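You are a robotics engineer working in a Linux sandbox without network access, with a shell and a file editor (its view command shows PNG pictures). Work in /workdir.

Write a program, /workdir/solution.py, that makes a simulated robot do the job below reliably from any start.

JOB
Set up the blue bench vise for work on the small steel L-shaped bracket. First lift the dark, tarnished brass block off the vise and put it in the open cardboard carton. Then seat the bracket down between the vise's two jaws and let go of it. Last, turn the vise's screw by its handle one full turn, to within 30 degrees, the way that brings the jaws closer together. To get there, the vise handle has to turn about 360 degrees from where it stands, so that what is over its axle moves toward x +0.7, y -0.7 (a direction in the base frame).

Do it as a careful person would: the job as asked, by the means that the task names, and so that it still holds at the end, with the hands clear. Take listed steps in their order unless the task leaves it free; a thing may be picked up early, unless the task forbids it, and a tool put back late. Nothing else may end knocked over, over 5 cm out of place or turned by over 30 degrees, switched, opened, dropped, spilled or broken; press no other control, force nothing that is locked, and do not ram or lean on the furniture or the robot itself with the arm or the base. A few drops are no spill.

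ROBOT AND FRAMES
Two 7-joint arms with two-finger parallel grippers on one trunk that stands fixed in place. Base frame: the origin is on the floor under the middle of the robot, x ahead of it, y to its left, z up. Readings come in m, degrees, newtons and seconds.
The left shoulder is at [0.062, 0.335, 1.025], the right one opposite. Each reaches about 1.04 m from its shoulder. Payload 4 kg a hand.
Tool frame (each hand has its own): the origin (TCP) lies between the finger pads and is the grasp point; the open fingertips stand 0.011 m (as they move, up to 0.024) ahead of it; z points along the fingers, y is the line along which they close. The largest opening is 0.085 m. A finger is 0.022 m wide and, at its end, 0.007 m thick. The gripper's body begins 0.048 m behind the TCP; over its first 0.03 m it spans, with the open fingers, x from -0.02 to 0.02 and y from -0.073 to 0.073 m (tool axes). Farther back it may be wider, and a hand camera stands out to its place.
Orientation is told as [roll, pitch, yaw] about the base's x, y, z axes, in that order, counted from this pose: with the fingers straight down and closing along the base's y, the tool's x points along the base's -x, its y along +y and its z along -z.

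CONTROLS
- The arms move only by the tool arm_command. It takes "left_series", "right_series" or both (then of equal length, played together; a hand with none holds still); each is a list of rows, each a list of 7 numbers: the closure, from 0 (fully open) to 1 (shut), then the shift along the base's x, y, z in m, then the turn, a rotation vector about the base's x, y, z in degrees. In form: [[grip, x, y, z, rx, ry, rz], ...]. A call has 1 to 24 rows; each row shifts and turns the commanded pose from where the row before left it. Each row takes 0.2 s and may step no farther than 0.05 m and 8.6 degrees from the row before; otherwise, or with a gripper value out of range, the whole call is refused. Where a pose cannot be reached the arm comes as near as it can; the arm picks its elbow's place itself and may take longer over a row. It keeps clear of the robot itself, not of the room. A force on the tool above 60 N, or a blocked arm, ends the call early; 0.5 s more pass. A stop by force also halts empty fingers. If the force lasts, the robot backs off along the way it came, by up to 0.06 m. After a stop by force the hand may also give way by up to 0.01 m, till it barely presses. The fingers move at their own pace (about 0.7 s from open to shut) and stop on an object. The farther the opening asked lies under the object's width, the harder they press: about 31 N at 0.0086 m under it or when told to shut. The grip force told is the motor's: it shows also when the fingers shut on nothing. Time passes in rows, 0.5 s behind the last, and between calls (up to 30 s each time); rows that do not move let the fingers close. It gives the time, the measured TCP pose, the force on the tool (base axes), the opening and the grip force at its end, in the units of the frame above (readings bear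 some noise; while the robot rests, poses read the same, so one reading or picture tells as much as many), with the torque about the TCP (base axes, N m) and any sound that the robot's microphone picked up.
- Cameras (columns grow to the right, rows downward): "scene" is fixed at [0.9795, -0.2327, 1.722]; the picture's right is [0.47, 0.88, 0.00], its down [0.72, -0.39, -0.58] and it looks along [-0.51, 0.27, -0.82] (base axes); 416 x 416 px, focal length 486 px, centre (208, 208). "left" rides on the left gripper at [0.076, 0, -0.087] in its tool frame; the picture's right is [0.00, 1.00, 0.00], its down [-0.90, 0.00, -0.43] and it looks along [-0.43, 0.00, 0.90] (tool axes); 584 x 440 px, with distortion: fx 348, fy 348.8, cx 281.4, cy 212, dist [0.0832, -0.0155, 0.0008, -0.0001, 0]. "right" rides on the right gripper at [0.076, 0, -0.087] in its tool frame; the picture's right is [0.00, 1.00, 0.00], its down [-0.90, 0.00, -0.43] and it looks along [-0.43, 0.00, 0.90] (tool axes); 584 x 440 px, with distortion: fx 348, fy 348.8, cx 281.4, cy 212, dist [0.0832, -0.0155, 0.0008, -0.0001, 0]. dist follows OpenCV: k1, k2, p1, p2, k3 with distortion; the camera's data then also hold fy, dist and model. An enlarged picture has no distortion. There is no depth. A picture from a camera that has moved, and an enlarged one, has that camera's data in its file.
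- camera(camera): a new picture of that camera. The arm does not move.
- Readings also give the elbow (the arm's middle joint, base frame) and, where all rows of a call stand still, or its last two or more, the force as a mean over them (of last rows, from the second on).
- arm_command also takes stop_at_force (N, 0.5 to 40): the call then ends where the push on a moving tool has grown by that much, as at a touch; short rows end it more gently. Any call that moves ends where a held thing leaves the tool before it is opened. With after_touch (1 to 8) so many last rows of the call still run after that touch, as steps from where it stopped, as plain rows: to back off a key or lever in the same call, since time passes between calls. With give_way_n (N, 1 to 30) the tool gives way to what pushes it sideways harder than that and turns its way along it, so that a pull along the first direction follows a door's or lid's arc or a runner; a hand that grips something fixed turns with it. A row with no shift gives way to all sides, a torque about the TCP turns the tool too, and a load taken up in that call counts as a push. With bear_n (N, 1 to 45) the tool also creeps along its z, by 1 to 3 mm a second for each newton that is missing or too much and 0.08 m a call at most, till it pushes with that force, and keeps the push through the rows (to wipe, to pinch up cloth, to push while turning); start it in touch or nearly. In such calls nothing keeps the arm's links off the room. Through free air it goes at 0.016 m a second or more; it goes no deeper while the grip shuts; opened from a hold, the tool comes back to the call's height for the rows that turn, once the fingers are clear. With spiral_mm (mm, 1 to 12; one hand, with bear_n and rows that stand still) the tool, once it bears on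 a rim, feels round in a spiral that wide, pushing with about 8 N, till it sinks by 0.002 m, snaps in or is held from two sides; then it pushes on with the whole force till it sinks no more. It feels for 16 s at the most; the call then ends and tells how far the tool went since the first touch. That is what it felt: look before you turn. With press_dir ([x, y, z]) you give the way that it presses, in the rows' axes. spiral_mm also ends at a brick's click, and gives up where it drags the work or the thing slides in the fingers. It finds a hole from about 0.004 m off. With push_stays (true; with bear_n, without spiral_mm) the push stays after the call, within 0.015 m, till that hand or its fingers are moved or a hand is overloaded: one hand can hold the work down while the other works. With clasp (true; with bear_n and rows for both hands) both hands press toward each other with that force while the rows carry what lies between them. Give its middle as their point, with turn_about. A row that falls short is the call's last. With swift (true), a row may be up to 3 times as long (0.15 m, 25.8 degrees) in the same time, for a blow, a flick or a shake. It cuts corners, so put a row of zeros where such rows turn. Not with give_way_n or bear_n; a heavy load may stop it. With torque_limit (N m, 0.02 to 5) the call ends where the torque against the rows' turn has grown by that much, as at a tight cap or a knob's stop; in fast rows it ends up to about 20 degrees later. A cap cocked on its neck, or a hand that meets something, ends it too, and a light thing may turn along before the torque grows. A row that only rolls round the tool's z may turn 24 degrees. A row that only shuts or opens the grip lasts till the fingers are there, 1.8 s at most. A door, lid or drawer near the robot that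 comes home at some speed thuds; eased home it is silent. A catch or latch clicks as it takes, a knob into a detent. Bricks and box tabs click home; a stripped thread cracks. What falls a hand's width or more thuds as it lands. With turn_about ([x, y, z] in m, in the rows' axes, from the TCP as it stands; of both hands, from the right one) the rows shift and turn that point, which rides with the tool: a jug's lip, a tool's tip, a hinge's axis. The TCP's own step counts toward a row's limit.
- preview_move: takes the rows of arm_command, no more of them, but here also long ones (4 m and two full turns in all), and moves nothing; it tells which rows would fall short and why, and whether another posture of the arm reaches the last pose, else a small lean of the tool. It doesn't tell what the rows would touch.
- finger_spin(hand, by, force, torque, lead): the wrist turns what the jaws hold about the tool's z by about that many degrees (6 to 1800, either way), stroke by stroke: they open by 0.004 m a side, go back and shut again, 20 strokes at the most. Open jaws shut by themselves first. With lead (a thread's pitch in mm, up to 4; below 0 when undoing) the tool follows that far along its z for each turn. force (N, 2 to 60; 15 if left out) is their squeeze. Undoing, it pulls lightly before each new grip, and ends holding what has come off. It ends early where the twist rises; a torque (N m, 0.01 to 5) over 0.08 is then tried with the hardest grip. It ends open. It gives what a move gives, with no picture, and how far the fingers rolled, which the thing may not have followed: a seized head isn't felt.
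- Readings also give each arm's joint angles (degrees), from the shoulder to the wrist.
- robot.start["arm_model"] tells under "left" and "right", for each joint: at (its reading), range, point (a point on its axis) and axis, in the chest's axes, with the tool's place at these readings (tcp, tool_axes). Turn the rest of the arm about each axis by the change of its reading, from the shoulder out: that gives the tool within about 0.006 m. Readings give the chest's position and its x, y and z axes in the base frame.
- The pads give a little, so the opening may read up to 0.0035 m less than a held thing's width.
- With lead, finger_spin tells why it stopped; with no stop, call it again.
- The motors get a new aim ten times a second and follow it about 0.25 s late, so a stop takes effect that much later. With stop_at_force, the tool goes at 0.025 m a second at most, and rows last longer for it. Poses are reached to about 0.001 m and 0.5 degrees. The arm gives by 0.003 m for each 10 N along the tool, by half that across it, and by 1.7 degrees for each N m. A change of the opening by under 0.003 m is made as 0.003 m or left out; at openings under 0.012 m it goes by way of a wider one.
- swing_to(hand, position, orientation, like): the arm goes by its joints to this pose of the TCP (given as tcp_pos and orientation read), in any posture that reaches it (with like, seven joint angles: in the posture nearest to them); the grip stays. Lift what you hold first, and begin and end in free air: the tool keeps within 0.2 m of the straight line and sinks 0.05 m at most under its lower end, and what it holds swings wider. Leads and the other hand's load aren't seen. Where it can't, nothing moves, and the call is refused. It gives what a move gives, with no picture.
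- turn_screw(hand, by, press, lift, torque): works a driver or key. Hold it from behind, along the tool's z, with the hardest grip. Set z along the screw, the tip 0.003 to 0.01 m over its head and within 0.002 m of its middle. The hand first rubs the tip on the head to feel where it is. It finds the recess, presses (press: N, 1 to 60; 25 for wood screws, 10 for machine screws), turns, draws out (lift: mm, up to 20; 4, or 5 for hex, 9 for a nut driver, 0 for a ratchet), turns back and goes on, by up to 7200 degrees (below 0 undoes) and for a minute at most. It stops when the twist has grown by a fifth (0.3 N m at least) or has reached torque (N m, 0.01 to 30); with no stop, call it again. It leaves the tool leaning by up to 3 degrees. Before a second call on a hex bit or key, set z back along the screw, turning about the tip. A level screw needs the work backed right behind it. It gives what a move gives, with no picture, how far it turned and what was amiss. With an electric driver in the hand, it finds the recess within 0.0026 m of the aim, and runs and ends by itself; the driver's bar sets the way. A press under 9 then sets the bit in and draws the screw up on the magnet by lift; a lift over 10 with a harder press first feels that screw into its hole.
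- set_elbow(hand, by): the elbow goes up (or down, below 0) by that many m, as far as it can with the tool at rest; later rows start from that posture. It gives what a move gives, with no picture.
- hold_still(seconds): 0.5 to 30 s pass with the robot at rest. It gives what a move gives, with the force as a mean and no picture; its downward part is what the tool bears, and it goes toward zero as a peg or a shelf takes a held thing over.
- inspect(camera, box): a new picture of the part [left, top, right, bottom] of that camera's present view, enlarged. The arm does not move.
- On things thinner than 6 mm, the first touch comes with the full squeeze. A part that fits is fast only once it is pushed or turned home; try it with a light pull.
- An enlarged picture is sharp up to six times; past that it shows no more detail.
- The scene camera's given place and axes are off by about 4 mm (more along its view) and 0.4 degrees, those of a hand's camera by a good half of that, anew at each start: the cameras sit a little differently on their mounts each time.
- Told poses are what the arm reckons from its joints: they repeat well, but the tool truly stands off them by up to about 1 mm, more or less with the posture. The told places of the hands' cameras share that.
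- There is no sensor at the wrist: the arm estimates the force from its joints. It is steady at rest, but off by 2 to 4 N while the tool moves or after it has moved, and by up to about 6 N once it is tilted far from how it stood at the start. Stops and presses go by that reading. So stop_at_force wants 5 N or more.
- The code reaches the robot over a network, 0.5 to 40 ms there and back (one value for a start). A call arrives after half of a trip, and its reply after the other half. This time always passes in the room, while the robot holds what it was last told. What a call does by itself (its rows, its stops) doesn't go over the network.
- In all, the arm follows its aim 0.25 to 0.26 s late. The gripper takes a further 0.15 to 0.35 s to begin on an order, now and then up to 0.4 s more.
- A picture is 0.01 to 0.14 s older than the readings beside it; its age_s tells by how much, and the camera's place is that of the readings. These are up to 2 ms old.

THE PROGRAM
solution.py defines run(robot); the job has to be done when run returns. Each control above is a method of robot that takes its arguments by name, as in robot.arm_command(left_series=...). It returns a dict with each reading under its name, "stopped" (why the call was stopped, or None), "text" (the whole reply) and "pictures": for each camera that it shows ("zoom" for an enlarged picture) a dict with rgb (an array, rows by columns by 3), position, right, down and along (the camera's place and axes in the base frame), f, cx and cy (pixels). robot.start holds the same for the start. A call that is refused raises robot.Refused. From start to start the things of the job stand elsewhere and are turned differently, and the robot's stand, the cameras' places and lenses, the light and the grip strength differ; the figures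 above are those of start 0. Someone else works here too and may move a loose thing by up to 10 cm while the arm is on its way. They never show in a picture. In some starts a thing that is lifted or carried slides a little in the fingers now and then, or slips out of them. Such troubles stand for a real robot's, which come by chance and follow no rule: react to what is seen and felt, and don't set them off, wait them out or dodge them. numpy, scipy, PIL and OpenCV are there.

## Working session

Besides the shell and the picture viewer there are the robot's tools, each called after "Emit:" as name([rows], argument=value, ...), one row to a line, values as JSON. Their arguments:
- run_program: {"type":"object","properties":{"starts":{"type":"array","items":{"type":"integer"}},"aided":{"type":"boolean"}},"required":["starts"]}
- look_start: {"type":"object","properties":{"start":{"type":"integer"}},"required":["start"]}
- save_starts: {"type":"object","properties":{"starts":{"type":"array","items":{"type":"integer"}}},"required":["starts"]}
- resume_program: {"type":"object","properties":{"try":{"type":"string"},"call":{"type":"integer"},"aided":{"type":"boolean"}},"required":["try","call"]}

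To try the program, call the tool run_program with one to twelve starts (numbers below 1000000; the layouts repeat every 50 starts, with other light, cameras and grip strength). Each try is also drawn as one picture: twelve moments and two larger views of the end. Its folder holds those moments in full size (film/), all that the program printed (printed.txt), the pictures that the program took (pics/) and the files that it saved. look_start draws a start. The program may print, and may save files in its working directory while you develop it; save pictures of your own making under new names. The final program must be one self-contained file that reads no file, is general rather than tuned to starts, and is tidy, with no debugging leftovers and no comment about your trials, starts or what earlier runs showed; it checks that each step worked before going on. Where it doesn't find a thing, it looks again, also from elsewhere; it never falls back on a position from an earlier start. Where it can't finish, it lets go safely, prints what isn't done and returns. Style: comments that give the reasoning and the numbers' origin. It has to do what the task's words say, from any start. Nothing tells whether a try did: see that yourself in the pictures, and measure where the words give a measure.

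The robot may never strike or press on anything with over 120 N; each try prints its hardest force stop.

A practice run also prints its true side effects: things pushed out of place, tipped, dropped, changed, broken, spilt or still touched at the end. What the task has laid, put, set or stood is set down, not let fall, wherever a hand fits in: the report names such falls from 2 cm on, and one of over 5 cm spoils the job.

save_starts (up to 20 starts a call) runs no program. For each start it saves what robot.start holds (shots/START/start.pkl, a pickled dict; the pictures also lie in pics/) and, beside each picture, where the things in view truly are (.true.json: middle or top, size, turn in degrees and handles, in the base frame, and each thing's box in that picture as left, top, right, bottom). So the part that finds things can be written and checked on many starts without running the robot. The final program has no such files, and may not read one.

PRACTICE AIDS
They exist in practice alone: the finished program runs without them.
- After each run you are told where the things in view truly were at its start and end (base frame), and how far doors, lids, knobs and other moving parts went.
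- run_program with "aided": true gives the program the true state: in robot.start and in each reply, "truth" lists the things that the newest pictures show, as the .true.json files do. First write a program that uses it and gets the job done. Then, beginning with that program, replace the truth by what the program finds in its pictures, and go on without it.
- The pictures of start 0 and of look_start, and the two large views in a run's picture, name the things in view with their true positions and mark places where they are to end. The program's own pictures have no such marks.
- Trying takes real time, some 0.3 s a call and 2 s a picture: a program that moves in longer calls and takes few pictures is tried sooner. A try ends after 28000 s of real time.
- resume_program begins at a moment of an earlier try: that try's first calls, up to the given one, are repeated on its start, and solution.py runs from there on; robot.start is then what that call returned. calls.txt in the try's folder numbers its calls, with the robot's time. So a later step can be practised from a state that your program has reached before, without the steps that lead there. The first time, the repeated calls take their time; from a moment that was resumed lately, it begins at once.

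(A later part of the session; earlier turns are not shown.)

View /workdir/dev/m.png

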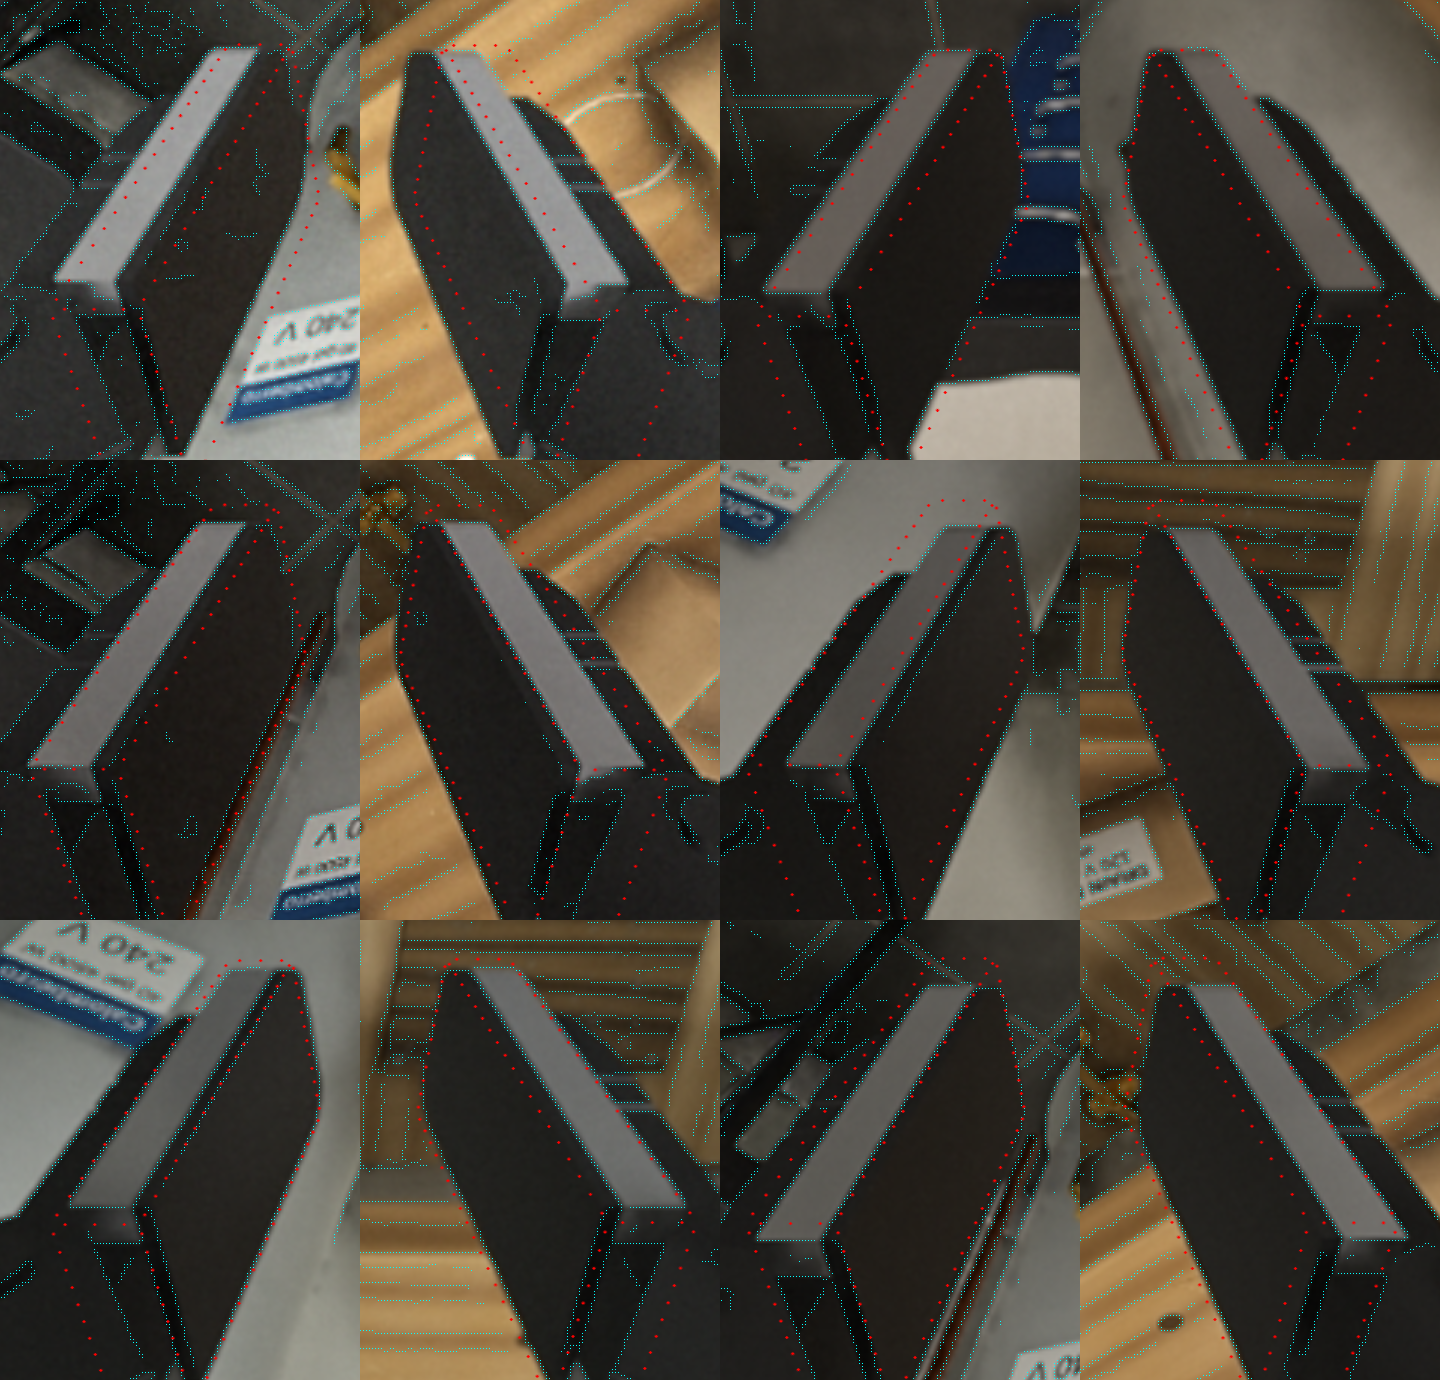

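```bash
cd /workdir; ls -la . src dev runs; cat src/a_geom.py; cat src/c_see.py
```

```text
.:
total 44
drwxr-xr-x  8 agent agent 4096 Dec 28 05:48 .
drwxr-xr-x 22 root  root  4096 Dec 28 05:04 ..
drwxr-xr-x  2 agent agent 4096 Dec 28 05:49 dev
drwxr-xr-x  2 agent agent 4096 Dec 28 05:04 pics
drwxr-xr-x  6 agent agent 4096 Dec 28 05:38 runs
drwxr-xr-x 37 agent agent 4096 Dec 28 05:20 shots
-rw-r--r--  1 agent agent 9654 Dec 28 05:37 solution.py
drwxr-xr-x  2 agent agent 4096 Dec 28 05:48 src
drwxr-xr-x  3 agent agent 4096 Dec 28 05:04 start0

dev:
total 12492
drwxr-xr-x 2 agent agent    4096 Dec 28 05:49 .
drwxr-xr-x 8 agent agent    4096 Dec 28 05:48 ..
-rw-r--r-- 1 agent agent     542 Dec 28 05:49 fing.py
-rw-r--r-- 1 agent agent    1903 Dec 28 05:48 fitvise.py
-rw-r--r-- 1 agent agent     757 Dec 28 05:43 g_ov.py
-rw-r--r-- 1 agent agent    2711 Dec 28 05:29 kin0.py
-rw-r--r-- 1 agent agent    2473 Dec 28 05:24 lib0.py
-rw-r--r-- 1 agent agent 1987865 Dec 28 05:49 m.png
-rw-r--r-- 1 agent agent 3590086 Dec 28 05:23 m0.png
-rw-r--r-- 1 agent agent 3902051 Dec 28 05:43 m1.png
-rw-r--r-- 1 agent agent 3241714 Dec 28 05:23 m2.png
-rw-r--r-- 1 agent agent     606 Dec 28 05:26 mont.py
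-rw-r--r-- 1 agent agent    1935 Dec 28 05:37 mv0.py
-rw-r--r-- 1 agent agent     673 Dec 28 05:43 ov.py
-rw-r--r-- 1 agent agent     550 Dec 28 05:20 summ.py
-rw-r--r-- 1 agent agent     757 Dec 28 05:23 summ2.py
-rw-r--r-- 1 agent agent     410 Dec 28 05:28 t_kin.py
-rw-r--r-- 1 agent agent    1364 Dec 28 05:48 tools.py
-rw-r--r-- 1 agent agent     915 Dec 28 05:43 v_ov.py

runs:
total 24
drwxr-xr-x 6 agent agent 4096 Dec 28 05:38 .
drwxr-xr-x 8 agent agent 4096 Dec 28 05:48 ..
drwxr-xr-x 4 agent agent 4096 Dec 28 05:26 003_start0
drwxr-xr-x 4 agent agent 4096 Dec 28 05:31 004_start14
drwxr-xr-x 4 agent agent 4096 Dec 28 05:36 005_start14
drwxr-xr-x 4 agent agent 4096 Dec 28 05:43 006_start14

src:
total 20
drwxr-xr-x 2 agent agent 4096 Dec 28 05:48 .
drwxr-xr-x 8 agent agent 4096 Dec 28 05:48 ..
-rw-r--r-- 1 agent agent 3963 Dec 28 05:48 a_geom.py
-rw-r--r-- 1 agent agent 7701 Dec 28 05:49 c_see.py
import itertools

import cv2
import numpy as np
from scipy.spatial.transform import Rotation

MM = 0.001
X, Y, Z = np.eye(3)


# ---------------------------------------------------------------- geometry
# A pose is a 4 x 4 matrix; most functions also take stacks of them. A shape is an array of boxes
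# (x0, x1, y0, y1, z0, z1, edge radius), and a solid is a pair (pose, shape).

def shape(*boxes):
    """Boxes given in mm, with or without an edge radius."""
    return np.array([(*box, 0)[:7] for box in boxes], float) * MM


def unit(v):
    return v / (np.linalg.norm(v, axis=-1, keepdims=True) + 1e-12)


def shift(v):
    v = np.asarray(v, float)
    pose = np.tile(np.eye(4), (*v.shape[:-1], 1, 1))
    pose[..., :3, 3] = v
    return pose


def turn(rotvec):
    """Rotation by a rotation vector in degrees."""
    rotvec = np.asarray(rotvec, float)
    pose = shift(np.zeros_like(rotvec))
    pose[..., :3, :3] = Rotation.from_rotvec(rotvec, degrees=True).as_matrix()
    return pose


def turned(pose, rotvec):
    """The pose turned on the spot, about the base's axes."""
    result = turn(rotvec) @ pose
    result[..., :3, 3] = pose[..., :3, 3]
    return result


def inverse(pose):
    return np.linalg.inv(pose)


def place_of(pose):
    return pose[..., :3, 3]


def rotvec_between(a, b):
    change = b[..., :3, :3] @ np.swapaxes(a[..., :3, :3], -1, -2)
    return Rotation.from_matrix(change).as_rotvec(degrees=True)


def distance(a, b):
    return np.linalg.norm(place_of(a) - place_of(b), axis=-1)


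def apply(pose, points):
    return points @ np.swapaxes(pose[..., :3, :3], -1, -2) + pose[..., None, :3, 3]


def corners(boxes):
    return np.array([c for box in boxes for c in itertools.product(*box[:6].reshape(3, 2))])


def grid(*axes):
    return np.stack(np.meshgrid(*axes, indexing="ij"), -1).reshape(-1, len(axes))


def inside(boxes, points):
    points = points[:, None]
    return ((points > boxes[:, 0:6:2]) & (points < boxes[:, 1:6:2])).all(2).any(1)


def hidden(eye, points, solids):
    """Which points a solid hides from the eye (slab test). The boxes are shrunk a little, so that
    a point on a box's own surface stays visible."""
    result = np.zeros(len(points), bool)
    for pose, boxes in solids:
        start = apply(inverse(pose), eye[None])
        ray = (apply(inverse(pose), points) - start)[:, None] + 1e-12
        shrink = 0.2 * MM + 0.4 * boxes[:, 6:]
        a, b = (boxes[:, 0:6:2] + shrink - start) / ray, (boxes[:, 1:6:2] - shrink - start) / ray
        enter, leave = np.minimum(a, b).max(2), np.maximum(a, b).min(2)
        result |= ((enter < leave) & (enter < 1) & (leave > 0)).any(1)
    return result


def gap(boxes, poses, solids):
    """Least distance from the shape, at each pose, to the solids; below 0 where they overlap.
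    Two boxes are apart along one of 15 axes: their own six, or the nine cross products."""
    def middle_and_half(b):
        return (b[:, 1:6:2] + b[:, 0:6:2]) / 2, (b[:, 1:6:2] - b[:, 0:6:2]) / 2

    middle, half = middle_and_half(boxes)
    least = np.full(len(poses), 0.05)    # anything farther off than this is of no interest
    for pose, others in solids:
        local = inverse(pose) @ poses
        own = np.swapaxes(local[:, :3, :3], 1, 2)
        centres = apply(local, middle)
        extents = half @ np.abs(own)
        crossed = np.cross(np.eye(3)[:, None], own[:, None]).reshape(-1, 9, 3)
        axes = np.concatenate([np.broadcast_to(np.eye(3), own.shape), own, unit(crossed + 1e-7)], 1)
        for centre, size in zip(*middle_and_half(others)):
            rough = (np.abs(centres - centre) - extents - size).max(2)
            i, j = np.nonzero(rough < least[:, None])
            apart = np.abs(np.einsum("nak,nk->na", axes[i], centres[i, j] - centre))
            apart -= np.einsum("nak,nk->na", np.abs(axes[i] @ local[i, :3, :3]), half[j])
            np.minimum.at(least, i, (apart - np.abs(axes[i]) @ size).max(1))
    return least


# ---------------------------------------------------------------- seeing

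class Outline:
    """Points along the edges of a shape."""

    def __init__(self, boxes, spacing):
        self.boxes = boxes
        rows = []
        for box, axis in itertools.product(boxes, range(3)):
            radius = box[6]
            core = box[:6].reshape(3, 2) + [radius, -radius]
            count = round((core[axis, 1] - core[axis, 0]) / spacing)
            along, first, second = np.roll(np.eye(3), -axis, 0)
            for i, j, k in itertools.product((0, 1), (0, 1), range(count)):
                point = (along * np.interp(k + 0.5, (0, count), core[axis])
                         + first * core[(axis + 1) % 3, i] + second * core[(axis + 2) % 3, j])
                rows.append((point, along, first * (2 * i - 1), second * (2 * j - 1), [radius] * 3))
        rows = np.array(rows)
        # Where two boxes join flush, two of the four quadrants round the line are filled: no edge.
        filled = sum(inside(boxes, rows[:, 0] + 0.1 * MM * (a * rows[:, 2] + b * rows[:, 3]))
                     for a in (1, -1) for b in (1, -1))
        self.rows = rows[(filled % 2 == 1) | (rows[:, 4, 0] > 0)]

    def seen(self, view, pose, others=()):
        """The edge points (and directions, both in the shape's frame) that the view should show.
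        A rounded edge shows only as a contour, one radius out from the box's core."""
        points, along, first, second, radius = self.rows.transpose(1, 0, 2)
        ray = points - apply(inverse(pose), view.eye[None])
        outward = unit(np.cross(ray, along))
        outward *= np.sign((outward * (first + second)).sum(1, keepdims=True))
        contour = (ray * first).sum(1) * (ray * second).sum(1) < 0
        points = points + outward * radius
        world = apply(pose, points)
        keep = (contour | (radius[:, 0] == 0)) & view.shows(world)
        keep &= ~hidden(view.eye, world, [(pose, self.boxes), *others, *view.fingers])
        return points[keep], along[keep]


class View:
    """A picture with its camera, and for each edge direction the distance to the nearest edge."""
    BINS = 12

    def __init__(self, picture, eye_error=np.zeros(3), fingers=()):
        self.rgb, self.f = picture["rgb"], picture["f"]
        self.centre = np.array([picture["cx"], picture["cy"]]) - 0.5    # pixel middles are whole
        if "dist" in picture:
            def matrix(fy):
                return np.array([[self.f, 0, self.centre[0]], [0, fy, self.centre[1]], [0, 0, 1]])
            self.rgb = cv2.undistort(self.rgb, matrix(picture["fy"]), np.array(picture["dist"]),
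                                     None, matrix(self.f))
        self.eye = np.array(picture["position"]) + eye_error
        self.axes = np.array([picture["right"], picture["down"], picture["along"]])
        self.size = np.array(self.rgb.shape[1::-1])
        self.fingers = list(fingers)
        # In logarithms an edge is as strong in the shade as in the light; the 12 damps the grain.
        self.log = np.log(cv2.GaussianBlur(self.rgb.astype(np.float32), (0, 0), 1.0) + 12)
        self.edge_distance = self._edge_distances()

    def _edge_distances(self):
        def slopes(image):
            return [cv2.Sobel(image, cv2.CV_32F, *order) / 8 for order in ((1, 0), (0, 1))]

        dx, dy = slopes(self.log)
        # Shadows and wood grain are soft: they are as steep in a blurred picture as in the sharp.
        sharp = np.hypot(dx, dy) - np.hypot(*slopes(cv2.GaussianBlur(self.log, (0, 0), 3)))
        strongest = np.hypot(dx, dy).argmax(2)[..., None]
        dx, dy, sharp = (np.take_along_axis(d, strongest, 2)[..., 0] for d in (dx, dy, sharp))
        edges = cv2.Canny((dx * 1e4).astype(np.int16), (dy * 1e4).astype(np.int16),
                          EDGE_LO, EDGE_HI, L2gradient=True) > 0
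        edges &= sharp > SHARP
        facing = np.arctan2(dy, dx) / np.pi * self.BINS
        self.edges = edges
        layers = []
        for k in range(self.BINS):
            near = np.abs((facing - k + self.BINS / 2) % self.BINS - self.BINS / 2) < 1.2
            layers.append(cv2.distanceTransform((~(edges & near)).astype(np.uint8), cv2.DIST_L2, 5))
        return np.minimum(np.vstack(layers), 1000)

    def project(self, points):
        local = (points - self.eye) @ self.axes.T
        return self.centre + self.f * local[..., :2] / np.maximum(local[..., 2:], 0.01)

    def shows(self, points):
        pixels = self.project(points)
        return ((pixels > 2) & (pixels < self.size - 3)).all(-1)

    def on_plane(self, pixels, height):
        """Where the rays through these pixels meet a level plane."""
        rays = np.c_[(pixels - self.centre) / self.f, np.ones(len(pixels))] @ self.axes
        return self.eye + rays * (height - self.eye[2]) / np.minimum(rays[:, 2:], -0.01)

    def sample(self, image, points):
        """The image's values at these points; zero outside it."""
        column, row = np.moveaxis(np.clip(self.project(points).round(), 0, self.size - 1), -1, 0)
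        values = image[row.astype(int), column.astype(int)]
        values[~self.shows(points)] = 0
        return values

    def support(self, points, along, poses, tolerance):
        """For each pose, how many of the edge points fall on a picture edge of their direction.
        The tolerance is in m, but never finer than the picture."""
        world = apply(poses, points)
        pixels = self.project(world)
        middle = len(poses) // 2
        step = self.project(apply(poses[middle], points + along * MM)) - pixels[middle]
        layer = np.round(np.arctan2(step[:, 0], -step[:, 1]) / np.pi * self.BINS) % self.BINS
        within = ((pixels >= 0) & (pixels <= self.size - 1)).all(-1)
        pixels[..., 1] += layer * self.size[1]
        off = cv2.remap(self.edge_distance, pixels.astype(np.float32), None, cv2.INTER_LINEAR)
        spread = np.hypot(0.8, tolerance * self.f / np.linalg.norm(world[middle, 0] - self.eye))
        return (within * np.exp(-0.5 * (off / spread) ** 2)).sum(1)

EDGE_LO, EDGE_HI, SHARP = 200, 350, 0.014


def match(outline, views, poses, tolerance, others=()):
    """The share of the outline that the views bear out, for poses that are turned about alike."""
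    found, expected = np.zeros(len(poses)), 0
    for view in views:
        points, along = outline.seen(view, poses[len(poses) // 2], others)
        if len(points):
            found += view.support(points, along, poses, tolerance)
            expected += len(points)
    # A pose that is nearly all hidden mustn't score well by a few lucky points.
    return found / max(expected, len(views) * len(outline.rows) / 8)


def refine(outline, views, pose, slides, spins, coarse, others=(), fine=0.3 * MM):
    """Climb to the best match, sliding along and turning about the given axes (base frame), with a
    tolerance that halves from coarse to fine. Gives the pose and its match."""
    lever = np.linalg.norm(outline.rows[:, 0], axis=1).mean()
    moves = grid(*[(-1, 0, 1)] * (len(slides) + len(spins)))
    slide = moves[:, :len(slides)] @ np.reshape(slides, (-1, 3))
    spin = np.degrees(moves[:, len(slides):] @ np.reshape(spins, (-1, 3)) / lever)
    stay = len(moves) // 2
    for tolerance in np.geomspace(coarse, fine, 1 + round(np.log2(coarse / fine))):
        for _ in range(12):
            poses = shift(slide * tolerance / 2) @ turned(pose, spin * tolerance / 2)
            scores = match(outline, views, poses, tolerance, others)
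            if scores.max() <= scores[stay] + 1e-4:
                break
            pose = poses[scores.argmax()]
    return pose, match(outline, views, pose[None], 2 * fine, others)[0]
```

```bash
cd /workdir; cat dev/tools.py dev/lib0.py dev/kin0.py dev/mv0.py dev/fing.py dev/fitvise.py dev/mont.py
```

```text
import pickle,json,glob,time,os,sys
np.set_printoptions(suppress=True,linewidth=200,precision=4)
def show(view,items,s=1.0,edges=False):
    im=cv2.resize(view.rgb[:,:,::-1],None,fx=s,fy=s,interpolation=cv2.INTER_CUBIC)
    if edges:
        yy,xx=np.nonzero(view.edges); im[((yy+.5)*s).astype(int),((xx+.5)*s).astype(int)]=(255,255,0)
    for it in items:
        o,T=it[:2]
        pts,al=o.seen(view,T,it[2] if len(it)>2 else ())
        for q in (view.project(apply(T,pts))+.5)*s-.5: cv2.circle(im,tuple(np.round(q*16).astype(int)),14,(0,0,255),-1,cv2.LINE_AA,4)
    return im
def sheet(ims,cols,path):
    H=max(i.shape[0] for i in ims); W=max(i.shape[1] for i in ims)
    ims=[np.pad(i,((0,H-i.shape[0]),(0,W-i.shape[1]),(0,0))) for i in ims]
    while len(ims)%cols: ims.append(ims[0]*0)
    cv2.imwrite(path,np.vstack([np.hstack(ims[i:i+cols]) for i in range(0,len(ims),cols)]))
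def label(im,t): cv2.putText(im,str(t),(3,14),0,0.5,(0,0,0),3); cv2.putText(im,str(t),(3,14),0,0.5,(0,255,0),1); return im
def truth(s):
    T={}
    for c in ('scene','left','right'):
        for x in json.load(open(f'shots/{s}/pics/000_{c}.true.json'))['things']: T[x['name']]=x
    return T
def vise_true(T):
    b=T['tarnished brass manifold']; return shift([*b['centre'][:2],0.89])@turn(Z*(b['yaw']-90))
def start(s): return pickle.load(open(f'shots/{s}/start.pkl','rb'))
import numpy as np, cv2, pickle, time
from scipy.spatial.transform import Rotation as Rot
R0=np.diag([-1.,1,-1]); Z=np.array([0,0,1.])
def unit(v): v=np.asarray(v,float); return v/np.linalg.norm(v)
def R_of(o): return Rot.from_euler('xyz',o,degrees=True).as_matrix()@R0
def o_of(R): return Rot.from_matrix(R@R0.T).as_euler('xyz',degrees=True)
def down(yaw): return R_of([0,0,yaw])
def rot(ax,deg): return Rot.from_rotvec(unit(ax)*np.radians(deg)).as_matrix()
CAMP=np.array([0.076,0,-0.087]); CAMR=np.array([[0,1,0],[-.903,0,-.43],[-.43,0,.903]]).T
def view_pose(target,dirn,dist,right):
    al=unit(dirn); r=unit(right-al*(al@right)); d=np.cross(al,r)
    R=np.array([r,d,al]).T@CAMR.T
    R=Rot.from_matrix(R).as_matrix()
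    return np.array(target)-al*dist-R@CAMP,R
class B:
    def __init__(s,robot):
        s.r=robot; s.last=robot.start; s.grip={'left':0,'right':0}; s.pics=[]; s.truth={}
        s.upd(robot.start)
    def upd(s,r):
        if 'left_tcp_pos' in r: s.last=r
        t=r.get('truth')
        if t:
            for x in (t['things'] if isinstance(t,dict) and 'things' in t else t):
                if isinstance(x,dict): s.truth[x['name']]=x
        return r
    def pose(s,h): return np.array(s.last[h+'_tcp_pos']),R_of(s.last[h+'_orientation'])
    def move(s,h,p,R=None,step=0.04,**kw):
        p0,Ra=s.pose(h); R=Ra if R is None else R
        rv=Rot.from_matrix(R@Ra.T).as_rotvec(degrees=True); d=np.array(p)-p0
        n=max(1,int(np.ceil(max(np.linalg.norm(d)/step,np.linalg.norm(rv)/8))))
        rows=[[s.grip[h],*map(float,d/n),*map(float,rv/n)]]*n
        for i in range(0,n,24):
            r=s.upd(s.r.arm_command(**{h+'_series':rows[i:i+24]},**kw))
            if r['stopped']: print('stopped',r['stopped']); break
        p1,R1=s.pose(h)
        print('move',h,np.round(p,4),'err',np.round(p1-p,4),np.round(Rot.from_matrix(R1@R.T).as_rotvec(degrees=True),1),s.last[h+'_joint angles'],s.last[h+'_wrist_force'],'t',s.last['time'])
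        return r
    def setgrip(s,h,g):
        s.grip[h]=g
        r=s.upd(s.r.arm_command(**{h+'_series':[[g,0,0,0,0,0,0]]}))
        print('grip',g,r[h+'_gripper_width'],r[h+'_finger_force']); return r
    def pic(s,c,name,box=None):
        r=s.upd(s.r.camera(camera=c) if box is None else s.r.inspect(camera=c,box=box))
        p=list(r['pictures'].values())[0]; s.pics.append((name,p)); cv2.imwrite(name+'.png',p['rgb'][:,:,::-1]); return p
    def save(s): pickle.dump(s.pics,open('mypics.pkl','wb'))
class Kin:
    def __init__(s,start,h):
        m=start['arm_model'][h]; C=np.array(start['chest axes']).T; c=np.array(start['chest position'])
        s.q0=np.radians(m['at']); s.lim=np.radians(m['range'])
        s.pt=np.array(m['point'])@C.T+c; ax=np.array(m['axis'])@C.T; s.ax=ax/np.linalg.norm(ax,axis=1)[:,None]
        s.tcp=C@m['tcp']+c; s.R=Rot.from_matrix(C@np.array(m['tool_axes']).T).as_matrix()
        s.K=np.array([np.cross(np.eye(3),a) for a in s.ax]); s.K2=s.K@s.K
    def fk(s,q):
        n=len(q); R=np.tile(np.eye(3),(n,1,1)); t=np.zeros((n,3)); P=np.empty((n,7,3)); A=np.empty((n,7,3))
        d=q-s.q0; sn=np.sin(d); cs=1-np.cos(d)
        for j in range(7):
            P[:,j]=R@s.pt[j]+t; A[:,j]=R@s.ax[j]
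            R=R@(np.eye(3)+sn[:,j,None,None]*s.K[j]+cs[:,j,None,None]*s.K2[j]); t=P[:,j]-R@s.pt[j]
        return R@s.tcp+t,R@s.R,P,A
    def ik(s,p,R,q,it=60,margin=3):
        q=np.array(q,float); lo=s.lim[:,0]+np.radians(margin); hi=s.lim[:,1]-np.radians(margin)
        for i in range(it):
            pp,RR,P,A=s.fk(q)
            e=np.hstack([p-pp,0.3*Rot.from_matrix(R@RR.transpose(0,2,1)).as_rotvec()])
            J=np.concatenate([np.cross(A,pp[:,None]-P),0.3*A],2).transpose(0,2,1)
            for k in range(2):
                dq=(J.transpose(0,2,1)@np.linalg.solve(J@J.transpose(0,2,1)+4e-4*np.eye(6),e[...,None]))[...,0]
                if k==0: J=J*~(((q<=lo)&(dq<0))|((q>=hi)&(dq>0)))[:,None,:]
            q=np.clip(q+dq*np.minimum(1,0.4/(np.abs(dq).max(1,keepdims=True)+1e-9)),lo,hi)
        return q,np.linalg.norm(e,axis=1),P
def lean(az,deg,spin=0):
    # tool pointing down and toward azimuth az, camera on the outer side
    return rot(Z,az)@rot([0,1,0],-deg)@rot(Z,180+spin)@R0
def best_q(k,p,R,near=None,n=60):
    rng=np.random.default_rng(0)
    q=rng.uniform(k.lim[:,0],k.lim[:,1],(n,7)); q[:,1]=np.abs(q[:,1])*0.6; q[:,2]*=0.4; q[:,4]*=0.4
    q,e,P=k.ik(np.array(p),R,q)
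    ok=e<0.001
    if not ok.any(): return None
    cost=-P[:,3,2]*3+0.3*np.abs(q[:,2])+0.3*np.abs(q[:,4])+0.05*np.abs(q[:,6])+10*(q[:,1]<-0.3)
    cost[~ok]=1e9
    return q[np.argmin(cost)]
def swing(b,h,p,R):
    k=Kin(b.r.start if 'arm_model' in b.r.start else START,h); q=best_q(k,p,R)
    if q is None: print('no ik',h,p); return False
    try: r=b.upd(b.r.swing_to(hand=h,position=[float(x) for x in p],orientation=[float(x) for x in o_of(R)],like=[float(x) for x in np.degrees(q)]))
    except b.r.Refused as e: print('refused',e); return False
    p1,R1=b.pose(h)
    print('swing',h,np.round(p,3),'err',np.round(p1-p,4),np.round(Rot.from_matrix(R1@R.T).as_rotvec(degrees=True),1),np.round(np.degrees(q)),r[h+'_joint angles'],r['stopped'],'t',r['time'])
    return True
def interp(p0,Ra,p1,Rb,wind=0,step=0.04,deg=8):
    za,zb=Ra[:,2],Rb[:,2]; ax=np.cross(za,zb); ang=np.arctan2(np.linalg.norm(ax),za@zb); ax=ax/(np.linalg.norm(ax)+1e-12)
    M=(Rot.from_rotvec(ax*ang).as_matrix()@Ra).T@Rb; spin=np.arctan2(M[1,0],M[0,0])+wind*2*np.pi
    n=max(1,int(np.ceil(max(np.linalg.norm(p1-p0)/step,np.degrees(np.hypot(ang,spin))/deg))))
    t=np.arange(1,n+1)[:,None]/n
    return p0+t*(p1-p0),Rot.from_rotvec(t*ax*ang).as_matrix()@Ra@Rot.from_rotvec(t*Z*spin).as_matrix()
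def track(k,q,ps,Rs):
    worst=0; q=q[None]
    for p,R in zip(ps,Rs):
        q,e,_=k.ik(p,R,q,it=5,margin=0.5); worst=max(worst,e[0])
    return q[0],worst
def rows_of(g,p0,Ra,ps,Rs):
    P=np.vstack([p0,ps]); RR=np.concatenate([Ra[None],Rs])
    rv=Rot.from_matrix(RR[1:]@RR[:-1].transpose(0,2,1)).as_rotvec(degrees=True)
    return [[g,*map(float,d),*map(float,v)] for d,v in zip(np.diff(P,axis=0),rv)]
def move(s,h,p,R=None,step=0.04,**kw):
    p=np.array(p,float); p0,Ra=s.pose(h); R=Ra if R is None else R
    k=Kin(s.r.start,h); q0=np.radians(s.last[h+'_joint angles'])
    opts=[]
    for w in (0,1,-1):
        ps,Rs=interp(p0,Ra,p,R,w,step); q,e=track(k,q0,ps,Rs); opts.append((e,w,ps,Rs,q))
        if e<0.002: break
    e,w,ps,Rs,q=min(opts,key=lambda o:o[0])
    if e>0.01: print('UNREACHABLE',h,np.round(p,3),round(e,3),np.round(np.degrees(q))); return None
    rows=rows_of(s.grip[h],p0,Ra,ps,Rs)
    for i in range(0,len(rows),24):
        r=s.upd(s.r.arm_command(**{h+'_series':rows[i:i+24]},**kw))
        if r['stopped']: print('stopped',r['stopped']); break
    p1,R1=s.pose(h)
    print('move',h,np.round(p,3),'err',np.round((p1-p)*1000,1),np.round(Rot.from_matrix(R1@R.T).as_rotvec(degrees=True),1),'pred',np.round(np.degrees(q)).astype(int),'is',np.round(s.last[h+'_joint angles']).astype(int),s.last[h+'_wrist_force'],'t',s.last['time'])
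    return r
B.move=move
np.set_printoptions(suppress=True,linewidth=200)
for f in ('src/a_geom.py','src/c_see.py','dev/tools.py'): exec(open(f).read())
def tool(d,h): 
    T=shift(d[h+'_tcp_pos']); T[:3,:3]=Rotation.from_euler('xyz',d[h+'_orientation'],degrees=True).as_matrix()@np.diag([-1,1,-1.]); return T
o=Outline(shape((-11,11,42.5,49.5,-26.5,11),(-11,11,-49.5,-42.5,-26.5,11)),2*MM)
ims=[]
for s in (0,3,7,14,15,22):
    d=start(s); v=View(d['pictures']['right']); T=tool(d,'right')
    im=show(v,[(o,T)],3,True); ims.append(np.hstack([im[740:1200,180:540],im[740:1200,1150:1510]]))
sheet(ims,2,'dev/m.png')
for f in ('src/a_geom.py','src/c_see.py','dev/tools.py'): exec(open(f).read())
P=dict(pickle.load(open('runs/006_start14/mypics.pkl','rb'))); P4=dict(pickle.load(open('runs/004_start14/mypics.pkl','rb')))
pics=[P4['v_top_z'],P4['v_front_z'],P['v_diag_z'],P['v_side_z'],P['v_crank_z'],P['c1']]
V=vise_true(truth(14))
names='jx j0 j1 jz0 jz1 jr bx b0 b1 bz1 br px p0 p1 pz pr sx s0 sz0 sz1 sr cx c0 c1 cz0 cr barx bara barr k0 k1 kr ex ey ez'.split()
x=dict(zip(names,[50,18,47,75,110,4, 30,22,92,85,8, 55,-10,110,12,3, 15,-85,45,71,1.5, 31,-47,-18,25,6, 60,-100,5,-145,-103,8,0,0,0]))
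def model(x):
    g=type('o',(),x)
    return shape((-g.jx,g.jx,g.j0,g.j1,g.jz0,g.jz1,g.jr),(-g.jx,g.jx,-g.j1,-g.j0,g.jz0,g.jz1,g.jr),(-g.bx,g.bx,g.b0,g.b1,0,g.bz1,g.br),(-g.px,g.px,g.p0,g.p1,0,g.pz,g.pr),(-g.sx,g.sx,g.s0,30,g.sz0,g.sz1,g.sr),(-g.cx,g.cx,g.c0,g.c1,g.cz0,85,g.cr),
      (-g.barx,g.barx,g.bara-g.barr,g.bara+g.barr,33-g.barr,33+g.barr,g.barr),(55-g.kr,55+g.kr,g.k0,g.k1,33-g.kr,33+g.kr,g.kr))
views=[View(p) for p in pics]; eyes=[v.eye.copy() for v in views]
blk=Outline(shape((-14,14,-35,35,110,138,1.5)),3*MM)
def sc(x,tol):
    o=Outline(np.vstack([model(x),blk.boxes]),4*MM); t=0
    for i,v in enumerate(views):
        v.eye=eyes[i]+np.array([x['ex'],x['ey'],x['ez']])*MM@v.axes
        VV=V
        pts,al=o.seen(v,VV); t+=v.support(pts,al,VV[None],tol)[0]/len(pts)
    return t/len(views)
for tol in (2,1,0.5):
    for rep in range(2):
        best=sc(x,tol*MM)
        for n in names[::-1]:
            for d in (-2*tol,2*tol,-tol/2,tol/2):
                y=dict(x); y[n]+=d
                if n[-1]=='r' and y[n]<0.5: continue
                s=sc(y,tol*MM)
                if s>best+3e-4: best,x=s,y
        print(tol,round(best,3),{k:round(v,1) for k,v in x.items()})
sc(x,1e-3)
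o=Outline(np.vstack([model(x),blk.boxes]),3*MM)
sheet([show(v,[(o,V)],1.5,True) for v in views],2,'dev/m.png')
import sys,cv2,numpy as np
out=sys.argv[1]; cols=int(sys.argv[2]); H=int(sys.argv[3]); fs=sys.argv[4:]
ims=[]
for f in fs:
    im=cv2.imread(f); s=H/im.shape[0]; im=cv2.resize(im,None,fx=s,fy=s,interpolation=cv2.INTER_AREA if s<1 else cv2.INTER_CUBIC)
    cv2.putText(im,'/'.join(f.split('/')[-3:])[-34:].replace('.png',''),(3,14),0,0.45,(0,255,0),1); ims.append(im)
W=max(i.shape[1] for i in ims)
ims=[np.pad(i[:H],((0,H-i[:H].shape[0]),(0,W-i.shape[1]),(0,0))) for i in ims]
while len(ims)%cols: ims.append(ims[0]*0)
cv2.imwrite(out,np.vstack([np.hstack(ims[i:i+cols]) for i in range(0,len(ims),cols)]))
```

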